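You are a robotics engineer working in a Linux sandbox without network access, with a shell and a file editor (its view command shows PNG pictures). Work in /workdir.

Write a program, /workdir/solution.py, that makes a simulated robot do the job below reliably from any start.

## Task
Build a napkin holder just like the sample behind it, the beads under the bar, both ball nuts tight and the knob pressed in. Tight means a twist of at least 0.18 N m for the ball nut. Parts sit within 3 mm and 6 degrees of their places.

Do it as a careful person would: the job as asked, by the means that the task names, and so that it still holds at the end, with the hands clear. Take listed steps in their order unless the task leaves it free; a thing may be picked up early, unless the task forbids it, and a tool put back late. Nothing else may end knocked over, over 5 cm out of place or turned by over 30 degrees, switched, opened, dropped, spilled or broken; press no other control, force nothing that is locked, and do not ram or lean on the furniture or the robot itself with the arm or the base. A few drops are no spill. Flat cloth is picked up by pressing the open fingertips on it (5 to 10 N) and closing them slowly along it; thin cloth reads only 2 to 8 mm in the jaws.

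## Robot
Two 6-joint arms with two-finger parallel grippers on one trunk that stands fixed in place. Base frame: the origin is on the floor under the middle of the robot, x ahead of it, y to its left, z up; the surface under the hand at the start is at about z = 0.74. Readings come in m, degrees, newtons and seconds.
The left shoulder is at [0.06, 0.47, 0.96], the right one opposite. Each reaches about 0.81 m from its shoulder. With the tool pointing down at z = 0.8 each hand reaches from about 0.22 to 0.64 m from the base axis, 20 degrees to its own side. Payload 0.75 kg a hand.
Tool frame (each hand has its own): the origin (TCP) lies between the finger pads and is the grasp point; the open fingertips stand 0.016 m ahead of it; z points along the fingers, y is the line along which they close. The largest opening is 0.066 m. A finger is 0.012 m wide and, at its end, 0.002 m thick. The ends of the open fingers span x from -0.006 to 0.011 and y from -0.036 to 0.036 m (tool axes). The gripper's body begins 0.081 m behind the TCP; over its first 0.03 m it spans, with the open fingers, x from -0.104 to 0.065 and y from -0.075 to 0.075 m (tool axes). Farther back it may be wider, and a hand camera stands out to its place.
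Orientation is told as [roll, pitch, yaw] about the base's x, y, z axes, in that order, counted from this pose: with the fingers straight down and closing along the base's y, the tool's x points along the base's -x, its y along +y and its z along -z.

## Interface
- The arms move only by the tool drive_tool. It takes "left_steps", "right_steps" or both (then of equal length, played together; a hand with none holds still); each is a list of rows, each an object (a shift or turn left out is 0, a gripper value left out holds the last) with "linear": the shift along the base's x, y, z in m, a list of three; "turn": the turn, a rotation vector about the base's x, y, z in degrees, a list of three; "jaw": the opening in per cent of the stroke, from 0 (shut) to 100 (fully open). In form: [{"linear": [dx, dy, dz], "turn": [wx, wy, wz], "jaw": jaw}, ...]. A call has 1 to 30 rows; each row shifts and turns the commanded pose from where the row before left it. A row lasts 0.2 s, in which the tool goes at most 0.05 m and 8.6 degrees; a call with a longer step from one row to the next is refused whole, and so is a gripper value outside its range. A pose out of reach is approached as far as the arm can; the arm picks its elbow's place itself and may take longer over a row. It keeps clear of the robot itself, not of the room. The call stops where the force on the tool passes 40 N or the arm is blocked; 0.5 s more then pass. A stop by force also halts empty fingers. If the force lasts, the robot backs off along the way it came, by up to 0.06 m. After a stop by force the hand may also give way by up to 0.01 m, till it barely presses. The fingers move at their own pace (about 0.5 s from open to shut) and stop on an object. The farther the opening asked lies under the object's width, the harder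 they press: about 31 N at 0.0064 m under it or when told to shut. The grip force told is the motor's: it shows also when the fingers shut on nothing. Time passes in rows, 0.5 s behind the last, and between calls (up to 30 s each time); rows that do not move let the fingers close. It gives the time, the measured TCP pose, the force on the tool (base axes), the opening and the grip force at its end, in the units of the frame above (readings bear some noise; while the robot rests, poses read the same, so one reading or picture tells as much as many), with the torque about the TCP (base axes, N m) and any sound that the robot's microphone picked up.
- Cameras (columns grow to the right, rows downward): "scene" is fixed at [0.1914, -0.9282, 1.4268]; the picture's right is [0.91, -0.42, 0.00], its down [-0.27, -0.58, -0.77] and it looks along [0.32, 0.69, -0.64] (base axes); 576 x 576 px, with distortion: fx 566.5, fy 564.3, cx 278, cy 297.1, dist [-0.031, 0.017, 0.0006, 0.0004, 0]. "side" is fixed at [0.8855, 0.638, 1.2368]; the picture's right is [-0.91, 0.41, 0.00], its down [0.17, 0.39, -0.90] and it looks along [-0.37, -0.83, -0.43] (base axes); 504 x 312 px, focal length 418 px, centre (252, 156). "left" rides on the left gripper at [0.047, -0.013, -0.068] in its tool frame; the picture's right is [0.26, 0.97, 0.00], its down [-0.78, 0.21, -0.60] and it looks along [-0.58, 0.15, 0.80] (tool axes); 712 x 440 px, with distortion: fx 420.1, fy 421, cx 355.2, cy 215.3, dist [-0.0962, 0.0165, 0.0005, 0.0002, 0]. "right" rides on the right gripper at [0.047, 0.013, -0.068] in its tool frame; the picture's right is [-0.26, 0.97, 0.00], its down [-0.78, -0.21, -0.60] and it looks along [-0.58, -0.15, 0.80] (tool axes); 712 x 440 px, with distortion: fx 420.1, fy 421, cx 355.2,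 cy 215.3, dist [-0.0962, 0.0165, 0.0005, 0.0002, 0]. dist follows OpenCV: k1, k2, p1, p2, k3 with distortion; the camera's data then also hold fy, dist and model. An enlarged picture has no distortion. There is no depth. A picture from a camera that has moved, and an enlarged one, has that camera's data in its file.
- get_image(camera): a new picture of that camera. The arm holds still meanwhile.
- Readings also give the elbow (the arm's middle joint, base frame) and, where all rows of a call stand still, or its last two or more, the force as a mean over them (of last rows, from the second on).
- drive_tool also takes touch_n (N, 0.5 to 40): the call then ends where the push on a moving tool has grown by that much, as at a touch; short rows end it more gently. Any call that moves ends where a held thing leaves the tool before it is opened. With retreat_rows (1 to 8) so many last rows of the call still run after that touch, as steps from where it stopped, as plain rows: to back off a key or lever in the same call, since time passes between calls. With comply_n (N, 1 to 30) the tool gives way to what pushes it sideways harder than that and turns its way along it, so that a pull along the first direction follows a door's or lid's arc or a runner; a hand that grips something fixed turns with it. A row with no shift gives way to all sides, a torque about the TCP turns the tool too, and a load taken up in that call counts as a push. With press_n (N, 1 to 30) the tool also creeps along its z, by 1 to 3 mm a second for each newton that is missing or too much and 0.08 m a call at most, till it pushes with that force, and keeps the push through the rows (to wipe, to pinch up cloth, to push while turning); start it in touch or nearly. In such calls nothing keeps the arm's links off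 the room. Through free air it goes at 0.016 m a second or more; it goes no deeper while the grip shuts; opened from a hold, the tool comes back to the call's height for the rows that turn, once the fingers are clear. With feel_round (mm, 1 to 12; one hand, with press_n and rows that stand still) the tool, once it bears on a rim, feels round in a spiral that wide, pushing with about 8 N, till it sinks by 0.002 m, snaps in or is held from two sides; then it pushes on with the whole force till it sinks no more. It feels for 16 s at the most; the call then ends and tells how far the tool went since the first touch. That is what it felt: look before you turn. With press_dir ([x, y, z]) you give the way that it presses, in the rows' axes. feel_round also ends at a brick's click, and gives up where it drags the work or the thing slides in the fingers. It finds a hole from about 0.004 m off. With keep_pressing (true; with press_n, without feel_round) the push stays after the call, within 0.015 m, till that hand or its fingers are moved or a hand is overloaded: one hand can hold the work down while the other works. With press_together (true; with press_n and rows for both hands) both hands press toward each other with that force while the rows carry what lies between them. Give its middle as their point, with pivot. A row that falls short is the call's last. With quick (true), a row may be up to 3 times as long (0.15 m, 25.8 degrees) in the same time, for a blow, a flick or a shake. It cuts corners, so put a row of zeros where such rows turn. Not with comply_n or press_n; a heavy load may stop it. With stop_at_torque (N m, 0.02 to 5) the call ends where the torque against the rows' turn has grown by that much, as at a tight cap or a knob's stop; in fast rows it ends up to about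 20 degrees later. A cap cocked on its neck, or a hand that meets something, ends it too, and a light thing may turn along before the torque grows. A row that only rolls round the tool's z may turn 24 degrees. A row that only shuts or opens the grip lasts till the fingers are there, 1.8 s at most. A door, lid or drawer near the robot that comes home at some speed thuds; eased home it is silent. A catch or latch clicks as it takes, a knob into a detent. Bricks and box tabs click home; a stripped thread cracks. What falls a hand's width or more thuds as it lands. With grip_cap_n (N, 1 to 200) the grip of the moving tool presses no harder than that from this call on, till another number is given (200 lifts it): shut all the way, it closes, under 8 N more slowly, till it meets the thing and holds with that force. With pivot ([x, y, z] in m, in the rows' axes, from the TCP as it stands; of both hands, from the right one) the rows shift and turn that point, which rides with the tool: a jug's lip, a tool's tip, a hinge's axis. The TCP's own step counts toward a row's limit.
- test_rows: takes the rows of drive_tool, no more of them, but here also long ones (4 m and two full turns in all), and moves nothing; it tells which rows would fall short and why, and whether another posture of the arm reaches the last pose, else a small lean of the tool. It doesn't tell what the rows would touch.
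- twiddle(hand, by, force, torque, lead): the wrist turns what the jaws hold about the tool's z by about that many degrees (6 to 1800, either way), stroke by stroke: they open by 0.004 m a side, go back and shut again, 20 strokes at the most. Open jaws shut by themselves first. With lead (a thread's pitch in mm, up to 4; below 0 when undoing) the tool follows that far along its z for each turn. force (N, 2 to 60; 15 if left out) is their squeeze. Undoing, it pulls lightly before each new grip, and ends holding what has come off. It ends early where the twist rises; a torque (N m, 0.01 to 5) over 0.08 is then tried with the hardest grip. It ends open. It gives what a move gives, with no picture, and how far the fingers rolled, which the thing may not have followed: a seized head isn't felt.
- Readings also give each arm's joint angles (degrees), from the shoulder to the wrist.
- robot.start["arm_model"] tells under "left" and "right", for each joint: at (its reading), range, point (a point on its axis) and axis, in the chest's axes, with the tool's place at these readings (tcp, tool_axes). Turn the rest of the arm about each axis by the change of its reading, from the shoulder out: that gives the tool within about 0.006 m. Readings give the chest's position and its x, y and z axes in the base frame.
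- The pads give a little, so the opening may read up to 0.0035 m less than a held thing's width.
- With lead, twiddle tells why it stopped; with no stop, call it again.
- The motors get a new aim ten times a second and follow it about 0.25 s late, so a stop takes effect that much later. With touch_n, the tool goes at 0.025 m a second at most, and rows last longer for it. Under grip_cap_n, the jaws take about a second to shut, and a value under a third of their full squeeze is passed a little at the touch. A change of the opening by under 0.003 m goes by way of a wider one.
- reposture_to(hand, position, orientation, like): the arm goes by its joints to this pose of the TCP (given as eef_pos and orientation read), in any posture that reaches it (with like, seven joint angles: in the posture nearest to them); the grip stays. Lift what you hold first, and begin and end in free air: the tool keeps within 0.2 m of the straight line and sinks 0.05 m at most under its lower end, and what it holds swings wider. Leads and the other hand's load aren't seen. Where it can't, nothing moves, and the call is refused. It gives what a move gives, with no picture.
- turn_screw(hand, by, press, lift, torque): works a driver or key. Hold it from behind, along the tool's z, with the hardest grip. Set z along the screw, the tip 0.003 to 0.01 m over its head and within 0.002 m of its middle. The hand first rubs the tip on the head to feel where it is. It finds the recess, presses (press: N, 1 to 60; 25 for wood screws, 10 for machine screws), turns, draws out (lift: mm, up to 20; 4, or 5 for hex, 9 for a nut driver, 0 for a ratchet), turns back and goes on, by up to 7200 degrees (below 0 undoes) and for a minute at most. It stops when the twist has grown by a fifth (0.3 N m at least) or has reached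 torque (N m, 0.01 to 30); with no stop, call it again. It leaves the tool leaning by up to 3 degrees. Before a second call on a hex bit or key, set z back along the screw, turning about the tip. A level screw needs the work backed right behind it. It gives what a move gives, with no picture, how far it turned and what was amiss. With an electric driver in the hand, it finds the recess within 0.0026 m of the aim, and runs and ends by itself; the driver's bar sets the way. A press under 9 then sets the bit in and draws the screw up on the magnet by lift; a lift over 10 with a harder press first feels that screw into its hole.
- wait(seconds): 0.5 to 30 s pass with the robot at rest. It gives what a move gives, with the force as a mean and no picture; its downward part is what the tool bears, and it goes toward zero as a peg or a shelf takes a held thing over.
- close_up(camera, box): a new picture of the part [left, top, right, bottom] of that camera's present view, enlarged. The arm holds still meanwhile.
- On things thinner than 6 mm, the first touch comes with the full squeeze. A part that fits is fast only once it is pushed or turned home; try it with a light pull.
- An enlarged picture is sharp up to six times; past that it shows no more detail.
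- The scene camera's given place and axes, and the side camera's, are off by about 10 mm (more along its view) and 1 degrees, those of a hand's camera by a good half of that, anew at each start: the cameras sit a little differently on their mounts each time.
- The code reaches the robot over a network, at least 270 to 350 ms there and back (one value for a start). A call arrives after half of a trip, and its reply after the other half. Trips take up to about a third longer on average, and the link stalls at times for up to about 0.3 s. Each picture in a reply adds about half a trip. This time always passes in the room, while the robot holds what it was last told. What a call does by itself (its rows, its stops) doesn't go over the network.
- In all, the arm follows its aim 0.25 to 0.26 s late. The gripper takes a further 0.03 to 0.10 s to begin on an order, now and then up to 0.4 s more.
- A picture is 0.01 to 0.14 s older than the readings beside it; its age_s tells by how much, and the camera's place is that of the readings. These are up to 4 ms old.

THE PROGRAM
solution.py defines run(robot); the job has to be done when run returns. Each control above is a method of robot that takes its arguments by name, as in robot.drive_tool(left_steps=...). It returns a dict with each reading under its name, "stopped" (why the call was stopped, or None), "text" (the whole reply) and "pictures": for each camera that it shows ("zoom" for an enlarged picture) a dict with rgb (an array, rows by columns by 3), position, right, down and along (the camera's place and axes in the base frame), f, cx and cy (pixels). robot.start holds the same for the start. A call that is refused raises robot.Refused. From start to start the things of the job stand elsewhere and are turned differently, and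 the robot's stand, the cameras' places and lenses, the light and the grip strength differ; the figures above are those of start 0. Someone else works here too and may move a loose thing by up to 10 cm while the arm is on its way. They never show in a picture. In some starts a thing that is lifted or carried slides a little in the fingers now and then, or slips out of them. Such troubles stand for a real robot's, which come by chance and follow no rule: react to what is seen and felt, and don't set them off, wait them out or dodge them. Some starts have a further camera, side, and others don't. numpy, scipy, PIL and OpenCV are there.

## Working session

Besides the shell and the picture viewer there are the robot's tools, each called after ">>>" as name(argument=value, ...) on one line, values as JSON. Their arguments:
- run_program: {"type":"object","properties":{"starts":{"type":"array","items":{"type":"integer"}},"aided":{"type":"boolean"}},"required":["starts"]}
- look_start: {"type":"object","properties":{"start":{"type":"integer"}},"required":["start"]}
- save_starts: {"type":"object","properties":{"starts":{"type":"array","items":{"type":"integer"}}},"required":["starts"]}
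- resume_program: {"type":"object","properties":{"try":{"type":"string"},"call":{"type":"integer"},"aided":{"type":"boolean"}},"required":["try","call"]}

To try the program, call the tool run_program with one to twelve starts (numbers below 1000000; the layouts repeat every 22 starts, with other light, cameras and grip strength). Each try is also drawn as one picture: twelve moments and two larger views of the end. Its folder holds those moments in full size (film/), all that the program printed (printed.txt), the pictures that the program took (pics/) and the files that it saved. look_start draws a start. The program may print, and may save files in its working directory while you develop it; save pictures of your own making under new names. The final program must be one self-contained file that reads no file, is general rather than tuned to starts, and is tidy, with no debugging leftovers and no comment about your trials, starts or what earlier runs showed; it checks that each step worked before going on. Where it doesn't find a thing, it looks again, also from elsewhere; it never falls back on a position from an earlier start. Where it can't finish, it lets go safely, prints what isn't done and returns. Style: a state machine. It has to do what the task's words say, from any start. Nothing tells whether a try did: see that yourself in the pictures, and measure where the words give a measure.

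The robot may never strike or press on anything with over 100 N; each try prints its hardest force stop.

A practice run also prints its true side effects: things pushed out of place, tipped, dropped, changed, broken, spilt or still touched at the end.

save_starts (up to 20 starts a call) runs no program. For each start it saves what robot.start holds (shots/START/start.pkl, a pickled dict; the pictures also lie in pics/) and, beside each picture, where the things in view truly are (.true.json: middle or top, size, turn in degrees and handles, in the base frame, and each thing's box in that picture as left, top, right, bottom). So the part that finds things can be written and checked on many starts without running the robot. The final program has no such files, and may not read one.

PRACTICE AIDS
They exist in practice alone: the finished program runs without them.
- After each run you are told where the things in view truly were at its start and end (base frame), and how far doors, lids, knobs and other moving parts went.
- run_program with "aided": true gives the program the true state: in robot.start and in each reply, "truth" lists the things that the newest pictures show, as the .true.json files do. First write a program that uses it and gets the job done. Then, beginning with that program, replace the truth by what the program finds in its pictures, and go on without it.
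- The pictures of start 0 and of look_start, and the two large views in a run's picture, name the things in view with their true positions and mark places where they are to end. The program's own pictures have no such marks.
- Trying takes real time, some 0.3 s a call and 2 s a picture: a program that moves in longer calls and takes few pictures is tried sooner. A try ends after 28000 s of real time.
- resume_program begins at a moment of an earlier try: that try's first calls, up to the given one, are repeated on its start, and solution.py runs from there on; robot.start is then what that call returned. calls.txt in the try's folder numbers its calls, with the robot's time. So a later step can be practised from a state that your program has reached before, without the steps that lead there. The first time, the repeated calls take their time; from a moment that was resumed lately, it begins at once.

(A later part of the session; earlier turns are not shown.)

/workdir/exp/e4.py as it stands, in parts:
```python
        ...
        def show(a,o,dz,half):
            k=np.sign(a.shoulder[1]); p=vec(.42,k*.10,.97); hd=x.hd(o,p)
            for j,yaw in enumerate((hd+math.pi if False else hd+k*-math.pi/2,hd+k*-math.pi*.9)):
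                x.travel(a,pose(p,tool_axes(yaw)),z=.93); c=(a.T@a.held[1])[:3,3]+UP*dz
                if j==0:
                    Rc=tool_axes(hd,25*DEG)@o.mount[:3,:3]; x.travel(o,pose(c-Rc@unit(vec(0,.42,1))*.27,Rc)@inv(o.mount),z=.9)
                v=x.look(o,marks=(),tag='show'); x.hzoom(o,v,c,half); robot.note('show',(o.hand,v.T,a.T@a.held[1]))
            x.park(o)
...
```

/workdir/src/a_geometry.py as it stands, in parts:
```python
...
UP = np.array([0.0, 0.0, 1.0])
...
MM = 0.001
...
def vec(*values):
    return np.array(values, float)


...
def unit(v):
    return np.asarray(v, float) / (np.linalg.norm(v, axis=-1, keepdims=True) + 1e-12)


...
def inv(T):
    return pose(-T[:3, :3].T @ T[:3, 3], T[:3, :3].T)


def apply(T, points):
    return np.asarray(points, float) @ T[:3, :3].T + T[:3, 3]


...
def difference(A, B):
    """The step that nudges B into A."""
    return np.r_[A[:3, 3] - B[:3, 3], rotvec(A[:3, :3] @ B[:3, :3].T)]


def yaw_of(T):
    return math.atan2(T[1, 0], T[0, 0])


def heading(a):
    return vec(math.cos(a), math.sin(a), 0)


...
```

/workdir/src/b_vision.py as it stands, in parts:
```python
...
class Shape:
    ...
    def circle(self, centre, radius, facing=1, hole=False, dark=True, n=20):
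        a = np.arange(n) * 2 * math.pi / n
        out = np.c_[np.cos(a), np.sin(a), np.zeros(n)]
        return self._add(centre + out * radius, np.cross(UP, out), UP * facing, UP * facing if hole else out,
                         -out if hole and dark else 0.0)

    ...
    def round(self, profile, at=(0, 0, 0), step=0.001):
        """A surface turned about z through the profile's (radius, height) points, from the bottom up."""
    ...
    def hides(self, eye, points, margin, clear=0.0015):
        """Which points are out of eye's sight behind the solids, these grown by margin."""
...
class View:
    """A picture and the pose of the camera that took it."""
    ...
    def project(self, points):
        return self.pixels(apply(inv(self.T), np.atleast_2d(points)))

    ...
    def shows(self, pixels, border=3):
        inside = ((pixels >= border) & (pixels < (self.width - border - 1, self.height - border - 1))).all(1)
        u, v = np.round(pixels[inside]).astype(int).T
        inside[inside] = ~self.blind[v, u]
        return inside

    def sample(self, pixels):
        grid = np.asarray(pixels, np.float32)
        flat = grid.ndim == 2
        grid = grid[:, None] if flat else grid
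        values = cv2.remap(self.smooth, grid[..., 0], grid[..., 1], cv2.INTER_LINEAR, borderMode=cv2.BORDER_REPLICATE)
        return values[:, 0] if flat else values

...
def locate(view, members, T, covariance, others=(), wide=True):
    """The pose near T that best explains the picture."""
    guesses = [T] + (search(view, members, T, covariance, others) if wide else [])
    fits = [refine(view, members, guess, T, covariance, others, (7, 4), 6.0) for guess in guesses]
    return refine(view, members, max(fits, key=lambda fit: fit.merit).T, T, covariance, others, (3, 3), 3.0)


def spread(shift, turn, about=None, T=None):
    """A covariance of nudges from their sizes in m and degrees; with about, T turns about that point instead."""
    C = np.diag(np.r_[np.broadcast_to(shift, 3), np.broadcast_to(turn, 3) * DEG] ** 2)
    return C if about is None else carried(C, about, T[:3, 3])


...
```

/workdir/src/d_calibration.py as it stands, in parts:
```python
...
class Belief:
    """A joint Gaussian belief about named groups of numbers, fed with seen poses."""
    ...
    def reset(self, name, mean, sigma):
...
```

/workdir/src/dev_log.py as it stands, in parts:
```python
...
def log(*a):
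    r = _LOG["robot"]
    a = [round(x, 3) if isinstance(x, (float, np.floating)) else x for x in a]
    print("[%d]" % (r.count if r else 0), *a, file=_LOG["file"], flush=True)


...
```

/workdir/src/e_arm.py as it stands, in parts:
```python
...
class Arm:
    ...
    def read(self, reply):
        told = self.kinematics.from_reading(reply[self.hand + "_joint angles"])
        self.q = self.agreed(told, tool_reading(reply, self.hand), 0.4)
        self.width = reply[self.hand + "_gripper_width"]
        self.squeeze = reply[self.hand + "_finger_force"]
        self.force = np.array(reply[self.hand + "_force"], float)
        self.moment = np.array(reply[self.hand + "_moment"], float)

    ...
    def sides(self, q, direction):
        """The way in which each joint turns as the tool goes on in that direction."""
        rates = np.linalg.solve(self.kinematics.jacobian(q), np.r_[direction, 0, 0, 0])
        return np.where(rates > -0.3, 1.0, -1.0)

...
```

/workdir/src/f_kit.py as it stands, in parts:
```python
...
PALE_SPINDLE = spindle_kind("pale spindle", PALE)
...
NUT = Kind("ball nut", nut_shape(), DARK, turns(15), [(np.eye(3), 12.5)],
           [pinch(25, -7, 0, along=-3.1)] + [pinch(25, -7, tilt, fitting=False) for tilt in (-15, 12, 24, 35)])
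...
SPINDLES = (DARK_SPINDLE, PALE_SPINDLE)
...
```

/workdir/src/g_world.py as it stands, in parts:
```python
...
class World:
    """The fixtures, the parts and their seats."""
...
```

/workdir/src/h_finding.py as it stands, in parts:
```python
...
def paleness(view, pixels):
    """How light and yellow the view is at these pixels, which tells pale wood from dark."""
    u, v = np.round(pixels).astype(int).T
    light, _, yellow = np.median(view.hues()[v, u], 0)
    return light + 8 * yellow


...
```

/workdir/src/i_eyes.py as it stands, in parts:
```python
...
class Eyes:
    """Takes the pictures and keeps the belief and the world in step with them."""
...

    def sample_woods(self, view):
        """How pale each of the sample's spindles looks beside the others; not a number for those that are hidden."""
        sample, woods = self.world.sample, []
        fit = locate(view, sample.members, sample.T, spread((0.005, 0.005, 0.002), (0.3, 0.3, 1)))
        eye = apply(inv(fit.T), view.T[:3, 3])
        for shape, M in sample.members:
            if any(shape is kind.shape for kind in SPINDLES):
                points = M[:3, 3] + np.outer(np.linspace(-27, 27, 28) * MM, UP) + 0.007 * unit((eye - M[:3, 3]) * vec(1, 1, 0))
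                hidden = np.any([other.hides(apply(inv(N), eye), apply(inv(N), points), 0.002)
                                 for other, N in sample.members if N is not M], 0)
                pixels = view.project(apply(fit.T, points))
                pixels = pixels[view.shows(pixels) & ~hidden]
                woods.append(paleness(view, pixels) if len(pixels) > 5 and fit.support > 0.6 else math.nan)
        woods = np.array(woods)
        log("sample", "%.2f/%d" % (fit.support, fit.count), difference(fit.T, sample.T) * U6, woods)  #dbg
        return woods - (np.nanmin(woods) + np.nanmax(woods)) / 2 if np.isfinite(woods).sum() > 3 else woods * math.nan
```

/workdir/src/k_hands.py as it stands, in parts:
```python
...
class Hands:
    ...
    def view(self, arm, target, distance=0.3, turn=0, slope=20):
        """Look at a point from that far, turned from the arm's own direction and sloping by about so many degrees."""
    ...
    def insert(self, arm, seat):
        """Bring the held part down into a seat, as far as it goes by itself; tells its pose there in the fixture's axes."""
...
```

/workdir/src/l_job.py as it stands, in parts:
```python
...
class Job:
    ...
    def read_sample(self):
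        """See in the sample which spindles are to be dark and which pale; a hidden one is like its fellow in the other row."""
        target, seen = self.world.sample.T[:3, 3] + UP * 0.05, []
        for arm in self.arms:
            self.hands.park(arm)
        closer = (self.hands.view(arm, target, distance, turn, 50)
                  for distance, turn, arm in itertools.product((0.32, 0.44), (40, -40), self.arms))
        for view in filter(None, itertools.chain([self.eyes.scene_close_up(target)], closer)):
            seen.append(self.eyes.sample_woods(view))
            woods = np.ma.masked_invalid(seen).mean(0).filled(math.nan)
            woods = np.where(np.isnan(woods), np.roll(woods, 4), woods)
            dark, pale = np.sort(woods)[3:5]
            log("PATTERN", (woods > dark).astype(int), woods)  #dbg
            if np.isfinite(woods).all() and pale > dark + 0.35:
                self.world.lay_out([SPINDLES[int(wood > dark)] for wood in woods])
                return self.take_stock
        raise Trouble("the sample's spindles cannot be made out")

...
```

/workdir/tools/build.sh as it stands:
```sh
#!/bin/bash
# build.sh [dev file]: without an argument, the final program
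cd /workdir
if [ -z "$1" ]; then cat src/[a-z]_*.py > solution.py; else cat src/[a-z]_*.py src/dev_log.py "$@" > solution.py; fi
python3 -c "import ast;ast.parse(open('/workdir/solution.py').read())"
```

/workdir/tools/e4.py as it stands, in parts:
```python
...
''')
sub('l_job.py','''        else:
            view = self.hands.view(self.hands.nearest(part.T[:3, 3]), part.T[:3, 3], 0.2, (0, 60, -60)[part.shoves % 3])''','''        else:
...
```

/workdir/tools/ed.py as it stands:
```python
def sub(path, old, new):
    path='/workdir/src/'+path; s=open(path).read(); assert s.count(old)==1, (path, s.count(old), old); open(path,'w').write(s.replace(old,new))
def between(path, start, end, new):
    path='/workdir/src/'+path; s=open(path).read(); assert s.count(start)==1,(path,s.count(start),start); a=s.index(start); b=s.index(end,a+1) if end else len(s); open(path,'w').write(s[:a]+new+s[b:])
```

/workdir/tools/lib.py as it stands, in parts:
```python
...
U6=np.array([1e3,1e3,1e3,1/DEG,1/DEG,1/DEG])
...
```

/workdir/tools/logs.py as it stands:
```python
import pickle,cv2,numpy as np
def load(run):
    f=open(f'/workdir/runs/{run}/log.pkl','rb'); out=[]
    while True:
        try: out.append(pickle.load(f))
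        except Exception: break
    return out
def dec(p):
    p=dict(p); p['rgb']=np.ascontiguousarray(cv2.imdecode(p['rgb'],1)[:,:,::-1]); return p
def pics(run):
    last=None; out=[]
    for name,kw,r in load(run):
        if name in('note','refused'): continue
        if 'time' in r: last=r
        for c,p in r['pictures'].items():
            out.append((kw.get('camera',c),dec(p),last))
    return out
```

View /workdir/view/out.png

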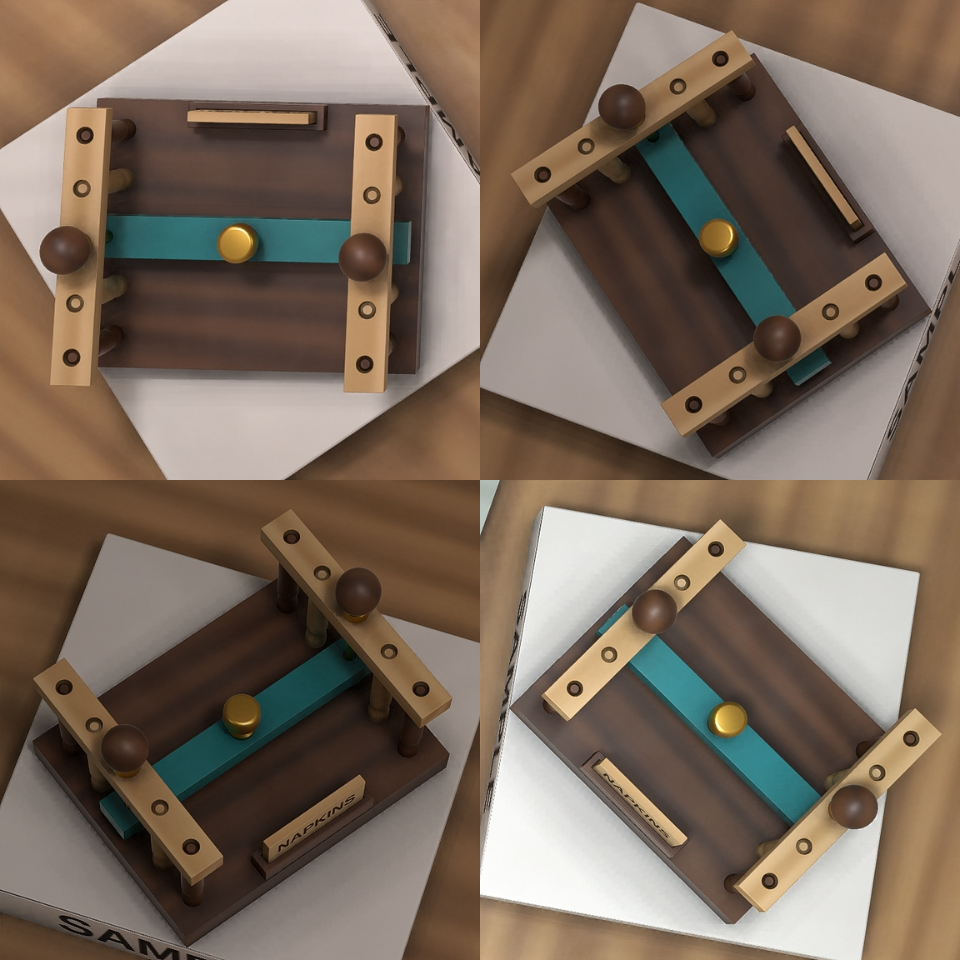

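```bash
cd /workdir/tools; grep -n "SPINDLE\b\|SPINDLE_\|RAIL =" ../src/f_kit.py | cut -c1-220; cat > /tmp/sm3.py <<'EOF'
import sys; sys.path.insert(0,'/workdir/tools')
from lib import *
import glob,pickle
ims=[]
for d in sorted(glob.glob('/workdir/runs/027_*')):
    run=d.split('/')[-1]
    n=0; views=[]; cur=None
    L=load(run); start=L[0][2]
    for name,kw,r in L:
        if name=='note' and kw=='view': 
            fx=dict(r[4])
        if name in('note','refused','start'): continue
        n+=1
        if n==23:
            v=View(dec(list(r['pictures'].values())[0])); break
    b=Belief(); w=World(b); sample=w.sample; T=fx['sample']
    fit=locate(v,sample.members,T,spread((0.02,0.02,0.01),(1,1,2)))
    out=[];im=v.rgb[:,:,::-1].copy()
    for shape,M in sample.members:
        if any(shape is k.shape for k in SPINDLES):
            top=[k for k in SPINDLES][0].high[2]
            pts=M[:3,3]+UP*top+np.array([0.0012*heading(a) for a in range(6)]+[np.zeros(3)])
            px=v.project(apply(fit.T,pts)); out.append(paleness(v,px))
            u,vv=np.round(px[-1]).astype(int); c=cv2.resize(v.rgb[vv-12:vv+13,u-12:u+13,::-1],(100,100),interpolation=cv2.INTER_NEAREST)
            for p in px: cv2.circle(c,tuple(np.round((p-(u-12,vv-12)+.5)*4).astype(int).tolist()),1,(0,255,0),-1)
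            ims.append(c)
    print(run,'%.2f'%fit.support,top,np.array(out))
cv2.imwrite('/workdir/view/out.png',np.vstack([np.hstack(ims[i:i+8]) for i in range(0,len(ims),8)]))
EOF
python3 /tmp/sm3.py
```

```text
97:RAIL = strip_kind("rail", PALE, rail_shape(), 11, (-68, -45, -18, 0, 18, 45, 68))
98:DARK_SPINDLE = spindle_kind("dark spindle", DARK)
99:PALE_SPINDLE = spindle_kind("pale spindle", PALE)
107:SPINDLES = (DARK_SPINDLE, PALE_SPINDLE)
143:    sockets = [Seat(PALE_SPINDLE, pose(mm(x, y, 30)), [10.5], 0) for x in (-30, 40) for y in (-84, -28, 28, 84)]
027_start2201 0.82 0.04 [0.9  2.68 2.54 0.64 0.71 2.65 2.59 1.44]
027_start2202 0.87 0.04 [0.94 2.84 2.55 0.68 0.91 2.9  2.73 1.59]
027_start2206 0.86 0.04 [0.95 2.86 2.68 0.64 0.79 2.74 2.77 1.14]
027_start2207 0.84 0.04 [1.24 2.88 2.62 0.7  0.96 2.77 2.68 1.73]
027_start2208 0.87 0.04 [1.65 3.25 2.93 1.39 1.67 3.19 3.06 2.14]
027_start2209 0.83 0.04 [0.5  2.32 2.07 0.13 0.24 2.19 2.22 0.9 ]
027_start2211 0.89 0.04 [1.5  3.13 2.79 1.16 1.52 3.13 3.03 2.1 ]
027_start2212 0.85 0.04 [0.89 2.78 2.49 0.57 0.91 2.75 2.71 1.55]
027_start2213 0.87 0.04 [0.94 2.66 2.35 0.58 0.86 2.65 2.56 1.42]
027_start2216 0.81 0.04 [0.71 2.61 2.37 0.37 0.64 2.56 2.45 1.19]
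027_start2217 0.86 0.04 [0.8  2.53 2.37 0.19 1.03 2.6  2.5  1.15]
027_start2219 0.86 0.04 [1.54 3.09 2.82 1.22 1.27 3.01 2.9  1.94]
```

View /workdir/view/out.png

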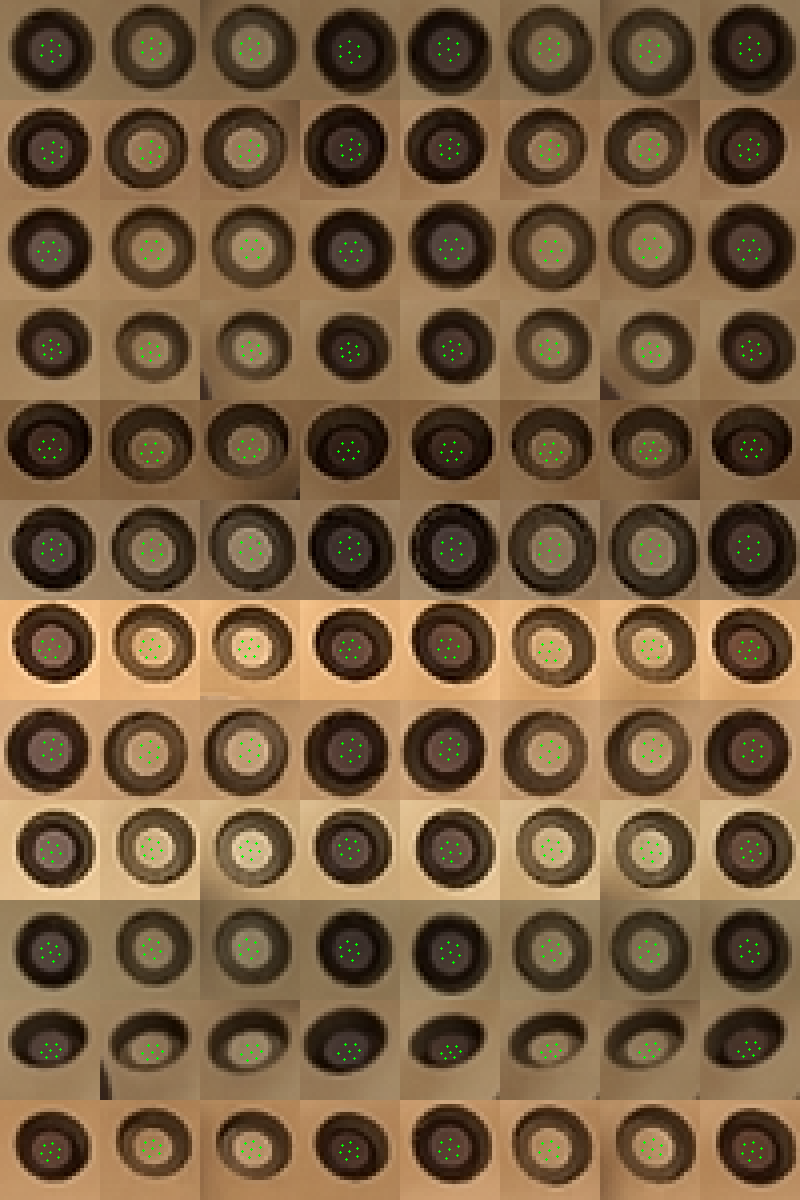

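```bash
cd /workdir/tools; cat > /tmp/ed2.py <<'EOF'
import sys; sys.path.insert(0,'/workdir/tools')
from ed import *
s=open('/workdir/src/i_eyes.py').read()
i=s.index('    def sample_woods')
s=s[:i]+'''    def sample_woods(self, view):
        """How pale the tip of each of the sample's spindles looks in its rail; not a number for those that do not show."""
        sample = self.world.sample
        fit = locate(view, sample.members, sample.T, spread((0.005, 0.005, 0.002), (0.3, 0.3, 1)))
        tip = np.array([1.2 * MM * heading(angle) for angle in range(6)]) + UP * (PALE_SPINDLE.high[2] + 0.0007)
        eye, woods = apply(inv(fit.T), view.T[:3, 3]), []
        for points in (M[:3, 3] + tip for shape, M in sample.members if any(shape is kind.shape for kind in SPINDLES)):
            hidden = any(shape.hides(apply(inv(M), eye), apply(inv(M), points), 0.002).any()
                         for shape, M in sample.members if shape is NUT.shape)
            pixels = view.project(apply(fit.T, points))
            woods.append(paleness(view, pixels) if view.shows(pixels).all() and not hidden and fit.support > 0.6 else math.nan)
        woods = np.array(woods)
        log("sample", "%.2f/%d" % (fit.support, fit.count), difference(fit.T, sample.T) * U6, woods)  #dbg
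        return woods - (np.nanmin(woods) + np.nanmax(woods)) / 2 if np.isfinite(woods).sum() > 5 else woods * math.nan
'''
open('/workdir/src/i_eyes.py','w').write(s)
sub('l_job.py','''self.hands.view(arm, target, distance, turn, 50)
                  for distance, turn, arm in itertools.product((0.32, 0.44), (40, -40), self.arms))''','''self.hands.view(arm, target, distance, turn, 35)
                  for distance, turn, arm in itertools.product((0.26, 0.38), (40, -40), self.arms))''')
EOF
python3 /tmp/ed2.py; cat > /tmp/sm4.py <<'EOF'
import sys; sys.path.insert(0,'/workdir/tools')
from lib import *
import glob,pickle
for d in sorted(glob.glob('/workdir/runs/027_*')):
    run=d.split('/')[-1]
    n=0; views=[]; cur=None
    L=load(run); b=Belief(); w=World(b); E=Eyes.__new__(Eyes); E.world=w
    print(run)
    for name,kw,r in L:
        if name=='note' and kw=='view': 
            fx=dict(r[4])
            if n in(25,27):
                v.T=r[1]; b.reset('sample',vec(*fx['sample'][:2,3],yaw_of(fx['sample'])),vec(.01,.01,.1)); E.sample_woods(v)
        if name in('note','refused','start'): continue
        n+=1
        if n>27: break
        if r.get('pictures'): v=View(dec(list(r['pictures'].values())[0]))
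        if n==23:
            T=locate(v,w.sample.members,fx['sample'],spread((0.02,0.02,0.01),(1,1,2))).T
            v.T=fx['sample']@inv(T)@v.T
            b.reset('sample',vec(*fx['sample'][:2,3],yaw_of(fx['sample'])),vec(.01,.01,.1)); E.sample_woods(v)
EOF
python3 /tmp/sm4.py | cut -c1-130; python3 t_sm.py s 026_start0 | cut -c1-130
```

```text
027_start2201
[0] sample 0.82/1512 [ 0.07 -0.04 -0.17 -0.04 -0.03  0.  ] [0.91 2.66 2.54 0.63 0.75 2.64 2.56 1.32]
[0] sample 0.82/1592 [ 0.99  1.05  0.66 -0.03 -0.11 -0.04] [1.98 2.83  nan 2.72 1.83 2.72  nan  nan]
[0] sample 0.87/1762 [ 0.46  0.28  0.16 -0.11  0.11 -0.08] [1.63 2.86 2.49 1.7  2.39 2.6  2.46 2.54]
027_start2202
[0] sample 0.87/1739 [ 0.01 -0.   -0.   -0.   -0.    0.  ] [0.94 2.81 2.56 0.71 0.97 2.79 2.71 1.62]
[0] sample 0.80/1343 [ 0.52  0.39  0.89 -0.01  0.16  0.04] [1.77 2.51  nan  nan 2.26 2.49 2.22 2.73]
027_start2206
[0] sample 0.86/1485 [-0.02  0.01  0.    0.    0.01 -0.  ] [0.95 2.81 2.67 0.67 0.77 2.74 2.72 1.14]
[0] sample 0.87/1488 [-0.47  1.37  1.71  0.15  0.05  0.05] [1.66 2.74 2.5  1.45 2.74 2.59 2.5  2.83]
027_start2207
[0] sample 0.84/1611 [-0.02  0.    0.01  0.    0.01  0.  ] [1.17 2.92 2.59 0.79 0.95 2.72 2.73 1.72]
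[0] sample 0.85/1456 [-0.01  0.94  0.72 -0.1   0.06  0.05] [2.16 3.    nan  nan 1.99 2.96  nan 3.08]
[0] sample 0.83/1456 [ 0.11  0.52  0.89 -0.04  0.12  0.06] [ 2.07  2.79   nan   nan -0.43  2.94  2.69  2.9 ]
027_start2208
[0] sample 0.87/2000 [ 0.01  0.   -0.02 -0.   -0.   -0.  ] [1.71 3.29 2.93 1.45 1.69 3.19 2.99 2.12]
[0] sample 0.81/1420 [-3.3   2.04  3.39  0.25  0.24  0.2 ] [2.6  3.01 2.72 2.9  3.97 3.38 3.27 3.59]
027_start2209
[0] sample 0.83/1583 [-0.    0.    0.01  0.    0.    0.  ] [0.5  2.32 2.06 0.11 0.23 2.22 2.17 0.87]
[0] sample 0.80/1308 [-0.58 -1.06  1.83 -0.05  0.12  0.09] [1.91 2.71  nan 3.17 2.69 2.68 2.49 3.08]
027_start2211
[0] sample 0.89/1717 [-0.  0. -0.  0.  0.  0.] [1.47 3.16 2.82 1.15 1.56 3.13 2.97 2.1 ]
[0] sample 0.79/1491 [ 0.7   0.35  1.24 -0.04 -0.03 -0.06] [2.74 3.33 2.9  3.42 3.59 3.3  3.23 3.63]
027_start2212
[0] sample 0.85/1728 [ 0.    0.01 -0.01  0.   -0.    0.  ] [0.9  2.77 2.48 0.59 0.91 2.69 2.66 1.54]
027_start2213
[0] sample 0.87/1688 [-0.01  0.   -0.    0.    0.01  0.  ] [0.9  2.68 2.34 0.58 0.9  2.61 2.51 1.44]
[0] sample 0.85/1325 [-2.13  2.13  2.58  0.21  0.26 -0.02] [2.1  2.85 2.5  1.9  3.01 2.86 2.78 2.93]
027_start2216
[0] sample 0.82/1406 [-2.65  1.77 -1.25  1.09  1.77  0.2 ] [0.7  2.63 2.32 0.41 0.63 2.58 2.45 1.11]
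[0] sample 0.85/1558 [1.53 0.41 0.15 0.08 0.04 0.  ] [1.51 2.48  nan  nan 1.75 2.37 2.14 2.14]
027_start2217
[0] sample 0.86/2181 [ 0.   -0.01 -0.02  0.   -0.    0.  ] [0.82 2.48 2.39 0.26 0.96 2.58 2.46 1.21]
027_start2219
[0] sample 0.86/1857 [ 0.  0. -0.  0. -0. -0.] [1.56 3.14 2.79 1.21 1.28 3.02 2.91 1.93]
026_start0 [ 0.83 -0.22  0.78]
[0] sample 0.83/1123 [-1.51 -0.44  0.54 -0.03  0.21 -0.03] [3.11 3.08 2.81 3.26  nan 2.95 3.04 3.26]
[0] sample 0.87/992 [-1.55 -0.1   1.58 -0.24  0.02 -0.19] [3.1  2.93 2.64 2.83  nan  nan  nan 2.74]
[0] sample 0.79/760 [-2.11  0.52  1.47 -0.09  0.07 -0.13] [3.47 2.95 2.73  nan 2.93 2.74  nan  nan]
[0] sample 0.79/968 [-1.66  0.17  1.08 -0.01 -0.11 -0.16] [2.82 2.71 2.46 2.77 2.42 2.23 2.35 2.38]
[0] sample 0.86/1709 [ 0.53  0.99  0.92 -0.21  0.14  0.04] [1.64 2.94 2.33  nan 2.41 2.64 2.57 2.77]
```

```bash
cd /workdir/tools; cat > /tmp/ed3.py <<'EOF'
import sys; sys.path.insert(0,'/workdir/tools')
from ed import *
s=open('/workdir/src/i_eyes.py').read()
i=s.index('    def sample_woods')
s=s[:i]+'''    def sample_woods(self, view):
        """How pale each of the sample's spindles looks beside the others; not a number for those that are hidden.

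        From above, their tips show in the rails' holes; a view from lower down shows their sides."""
        sample, woods = self.world.sample, []
        fit = locate(view, sample.members, sample.T, spread((0.005, 0.005, 0.002), (0.3, 0.3, 1)))
        eye = apply(inv(fit.T), view.T[:3, 3])
        overhead_view = unit(eye - UP * 0.08)[2] > 0.66
        tip = np.array([1.2 * MM * heading(angle) for angle in range(6)]) + UP * (PALE_SPINDLE.high[2] + 0.0007)
        for shape, M in sample.members:
            if any(shape is kind.shape for kind in SPINDLES):
                side = np.outer(np.linspace(-27, 27, 28) * MM, UP) + 0.007 * unit((eye - M[:3, 3]) * vec(1, 1, 0))
                points = M[:3, 3] + (tip if overhead_view else side)
                hidden = np.any([other.hides(apply(inv(N), eye), apply(inv(N), points), 0.002) for other, N in sample.members
                                 if (other is NUT.shape if overhead_view else N is not M)], 0)
                pixels = view.project(apply(fit.T, points))
                pixels = pixels[view.shows(pixels) & ~hidden]
                woods.append(paleness(view, pixels) if len(pixels) > 5 and fit.support > 0.6 else math.nan)
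        woods = np.array(woods)
        log("sample", "%.2f/%d" % (fit.support, fit.count), unit(eye - UP * 0.08)[2], woods)  #dbg
        return woods - (np.nanmin(woods) + np.nanmax(woods)) / 2 if np.isfinite(woods).sum() > 3 else woods * math.nan
'''
open('/workdir/src/i_eyes.py','w').write(s)
sub('l_job.py','''self.hands.view(arm, target, distance, turn, 35)
                  for distance, turn, arm in itertools.product((0.26, 0.38), (40, -40), self.arms))''','''self.hands.view(arm, target, distance, turn, 50)
                  for distance, turn, arm in itertools.product((0.32, 0.44, 0.56), (40, -40), self.arms))''')
sub('l_job.py','pale > dark + 0.35','pale > dark + 0.35 - 0.05 * self.troubles')
EOF
python3 /tmp/ed3.py; python3 /tmp/sm4.py | cut -c1-130;  python3 - <<'EOF'
import sys; sys.path.insert(0,'/workdir/tools')
from lib import *
import glob
for d in sorted(glob.glob('/workdir/runs/026_*')):
    L=load(d.split('/')[-1]); p=L[0][2]['pictures']['scene']
    fx=next(dict(r[4]) for n,k,r in L if n=='note' and k=='view')
    print(d[-8:], np.round(unit(np.array(p['position'])-fx['sample'][:3,3]-UP*.08),2), fx['sample'][:2,3])
EOF
```

```text
027_start2201
[0] sample 0.82/1512 0.988 [0.91 2.66 2.54 0.63 0.75 2.64 2.56 1.32]
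[0] sample 0.82/1592 0.577 [1.82 3.01 2.14 1.09 1.41  nan  nan  nan]
[0] sample 0.87/1762 0.573 [1.48 2.94 2.64 1.87 1.5  2.86 2.4  1.33]
027_start2202
[0] sample 0.87/1739 0.961 [0.94 2.81 2.56 0.71 0.97 2.79 2.71 1.62]
[0] sample 0.80/1343 0.571 [1.53  nan  nan  nan 1.3  2.62 1.98 1.15]
027_start2206
[0] sample 0.86/1485 0.988 [0.95 2.81 2.67 0.67 0.77 2.74 2.72 1.14]
[0] sample 0.87/1488 0.584 [1.61 2.89 2.51 1.59 0.98 2.77 2.71 1.61]
027_start2207
[0] sample 0.84/1611 0.925 [1.17 2.92 2.59 0.79 0.95 2.72 2.73 1.72]
[0] sample 0.85/1456 0.582 [2.11  nan  nan  nan 1.58 2.97 2.26 1.66]
[0] sample 0.83/1456 0.562 [1.75  nan  nan  nan 1.59 2.91 2.4  1.48]
027_start2208
[0] sample 0.87/2000 0.882 [1.71 3.29 2.93 1.45 1.69 3.19 2.99 2.12]
[0] sample 0.81/1420 0.59 [1.86 3.32 2.99 2.38 1.46 3.39 2.71 2.28]
027_start2209
[0] sample 0.83/1583 0.991 [0.5  2.32 2.06 0.11 0.23 2.22 2.17 0.87]
[0] sample 0.80/1308 0.585 [1.53  nan  nan  nan 1.7  2.88 2.32 1.75]
027_start2211
[0] sample 0.89/1717 0.923 [1.47 3.16 2.82 1.15 1.56 3.13 2.97 2.1 ]
[0] sample 0.79/1491 0.583 [1.86 3.23 3.01 2.54 1.96 3.35 3.   2.02]
027_start2212
[0] sample 0.85/1728 0.966 [0.9  2.77 2.48 0.59 0.91 2.69 2.66 1.54]
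027_start2213
[0] sample 0.87/1688 0.952 [0.9  2.68 2.34 0.58 0.9  2.61 2.51 1.44]
[0] sample 0.85/1325 0.589 [1.21 3.08 2.73 1.41 1.   2.93 2.6  1.71]
027_start2216
[0] sample 0.82/1406 0.99 [0.7  2.63 2.32 0.41 0.63 2.58 2.45 1.11]
[0] sample 0.85/1558 0.572 [1.22  nan  nan  nan 1.22 2.27 2.11 0.65]
027_start2217
[0] sample 0.86/2181 0.738 [0.82 2.48 2.39 0.26 0.96 2.58 2.46 1.21]
027_start2219
[0] sample 0.86/1857 0.929 [1.56 3.14 2.79 1.21 1.28 3.02 2.91 1.93]
6_start0 [-0.58 -0.64  0.51] [ 0.83 -0.22]
_start10 [-0.25 -0.15  0.95] [ 0.75 -0.16]
_start12 [-0.22 -0.21  0.95] [ 0.87 -0.11]
_start14 [-0.33 -0.13  0.93] [ 0.78 -0.12]
_start15 [0.05 0.15 0.99] [ 0.77 -0.12]
6_start2 [-0.22 -0.48  0.85] [ 0.81 -0.05]
6_start3 [0.05 0.38 0.92] [ 0.81 -0.23]
6_start4 [-0.38 -0.2   0.9 ] [ 0.74 -0.1 ]
6_start5 [-0.36 -0.03  0.93] [ 0.81 -0.07]
6_start7 [-0.34 -0.13  0.93] [ 0.77 -0.07]
6_start8 [-0.14 -0.37  0.92] [0.88 0.07]
6_start9 [-0.01 -0.33  0.94] [ 0.83 -0.03]
```

```bash
cd /workdir; tools/build.sh exp/empty.py; cp -r src bak/src_028
```

```text
(no output)
```

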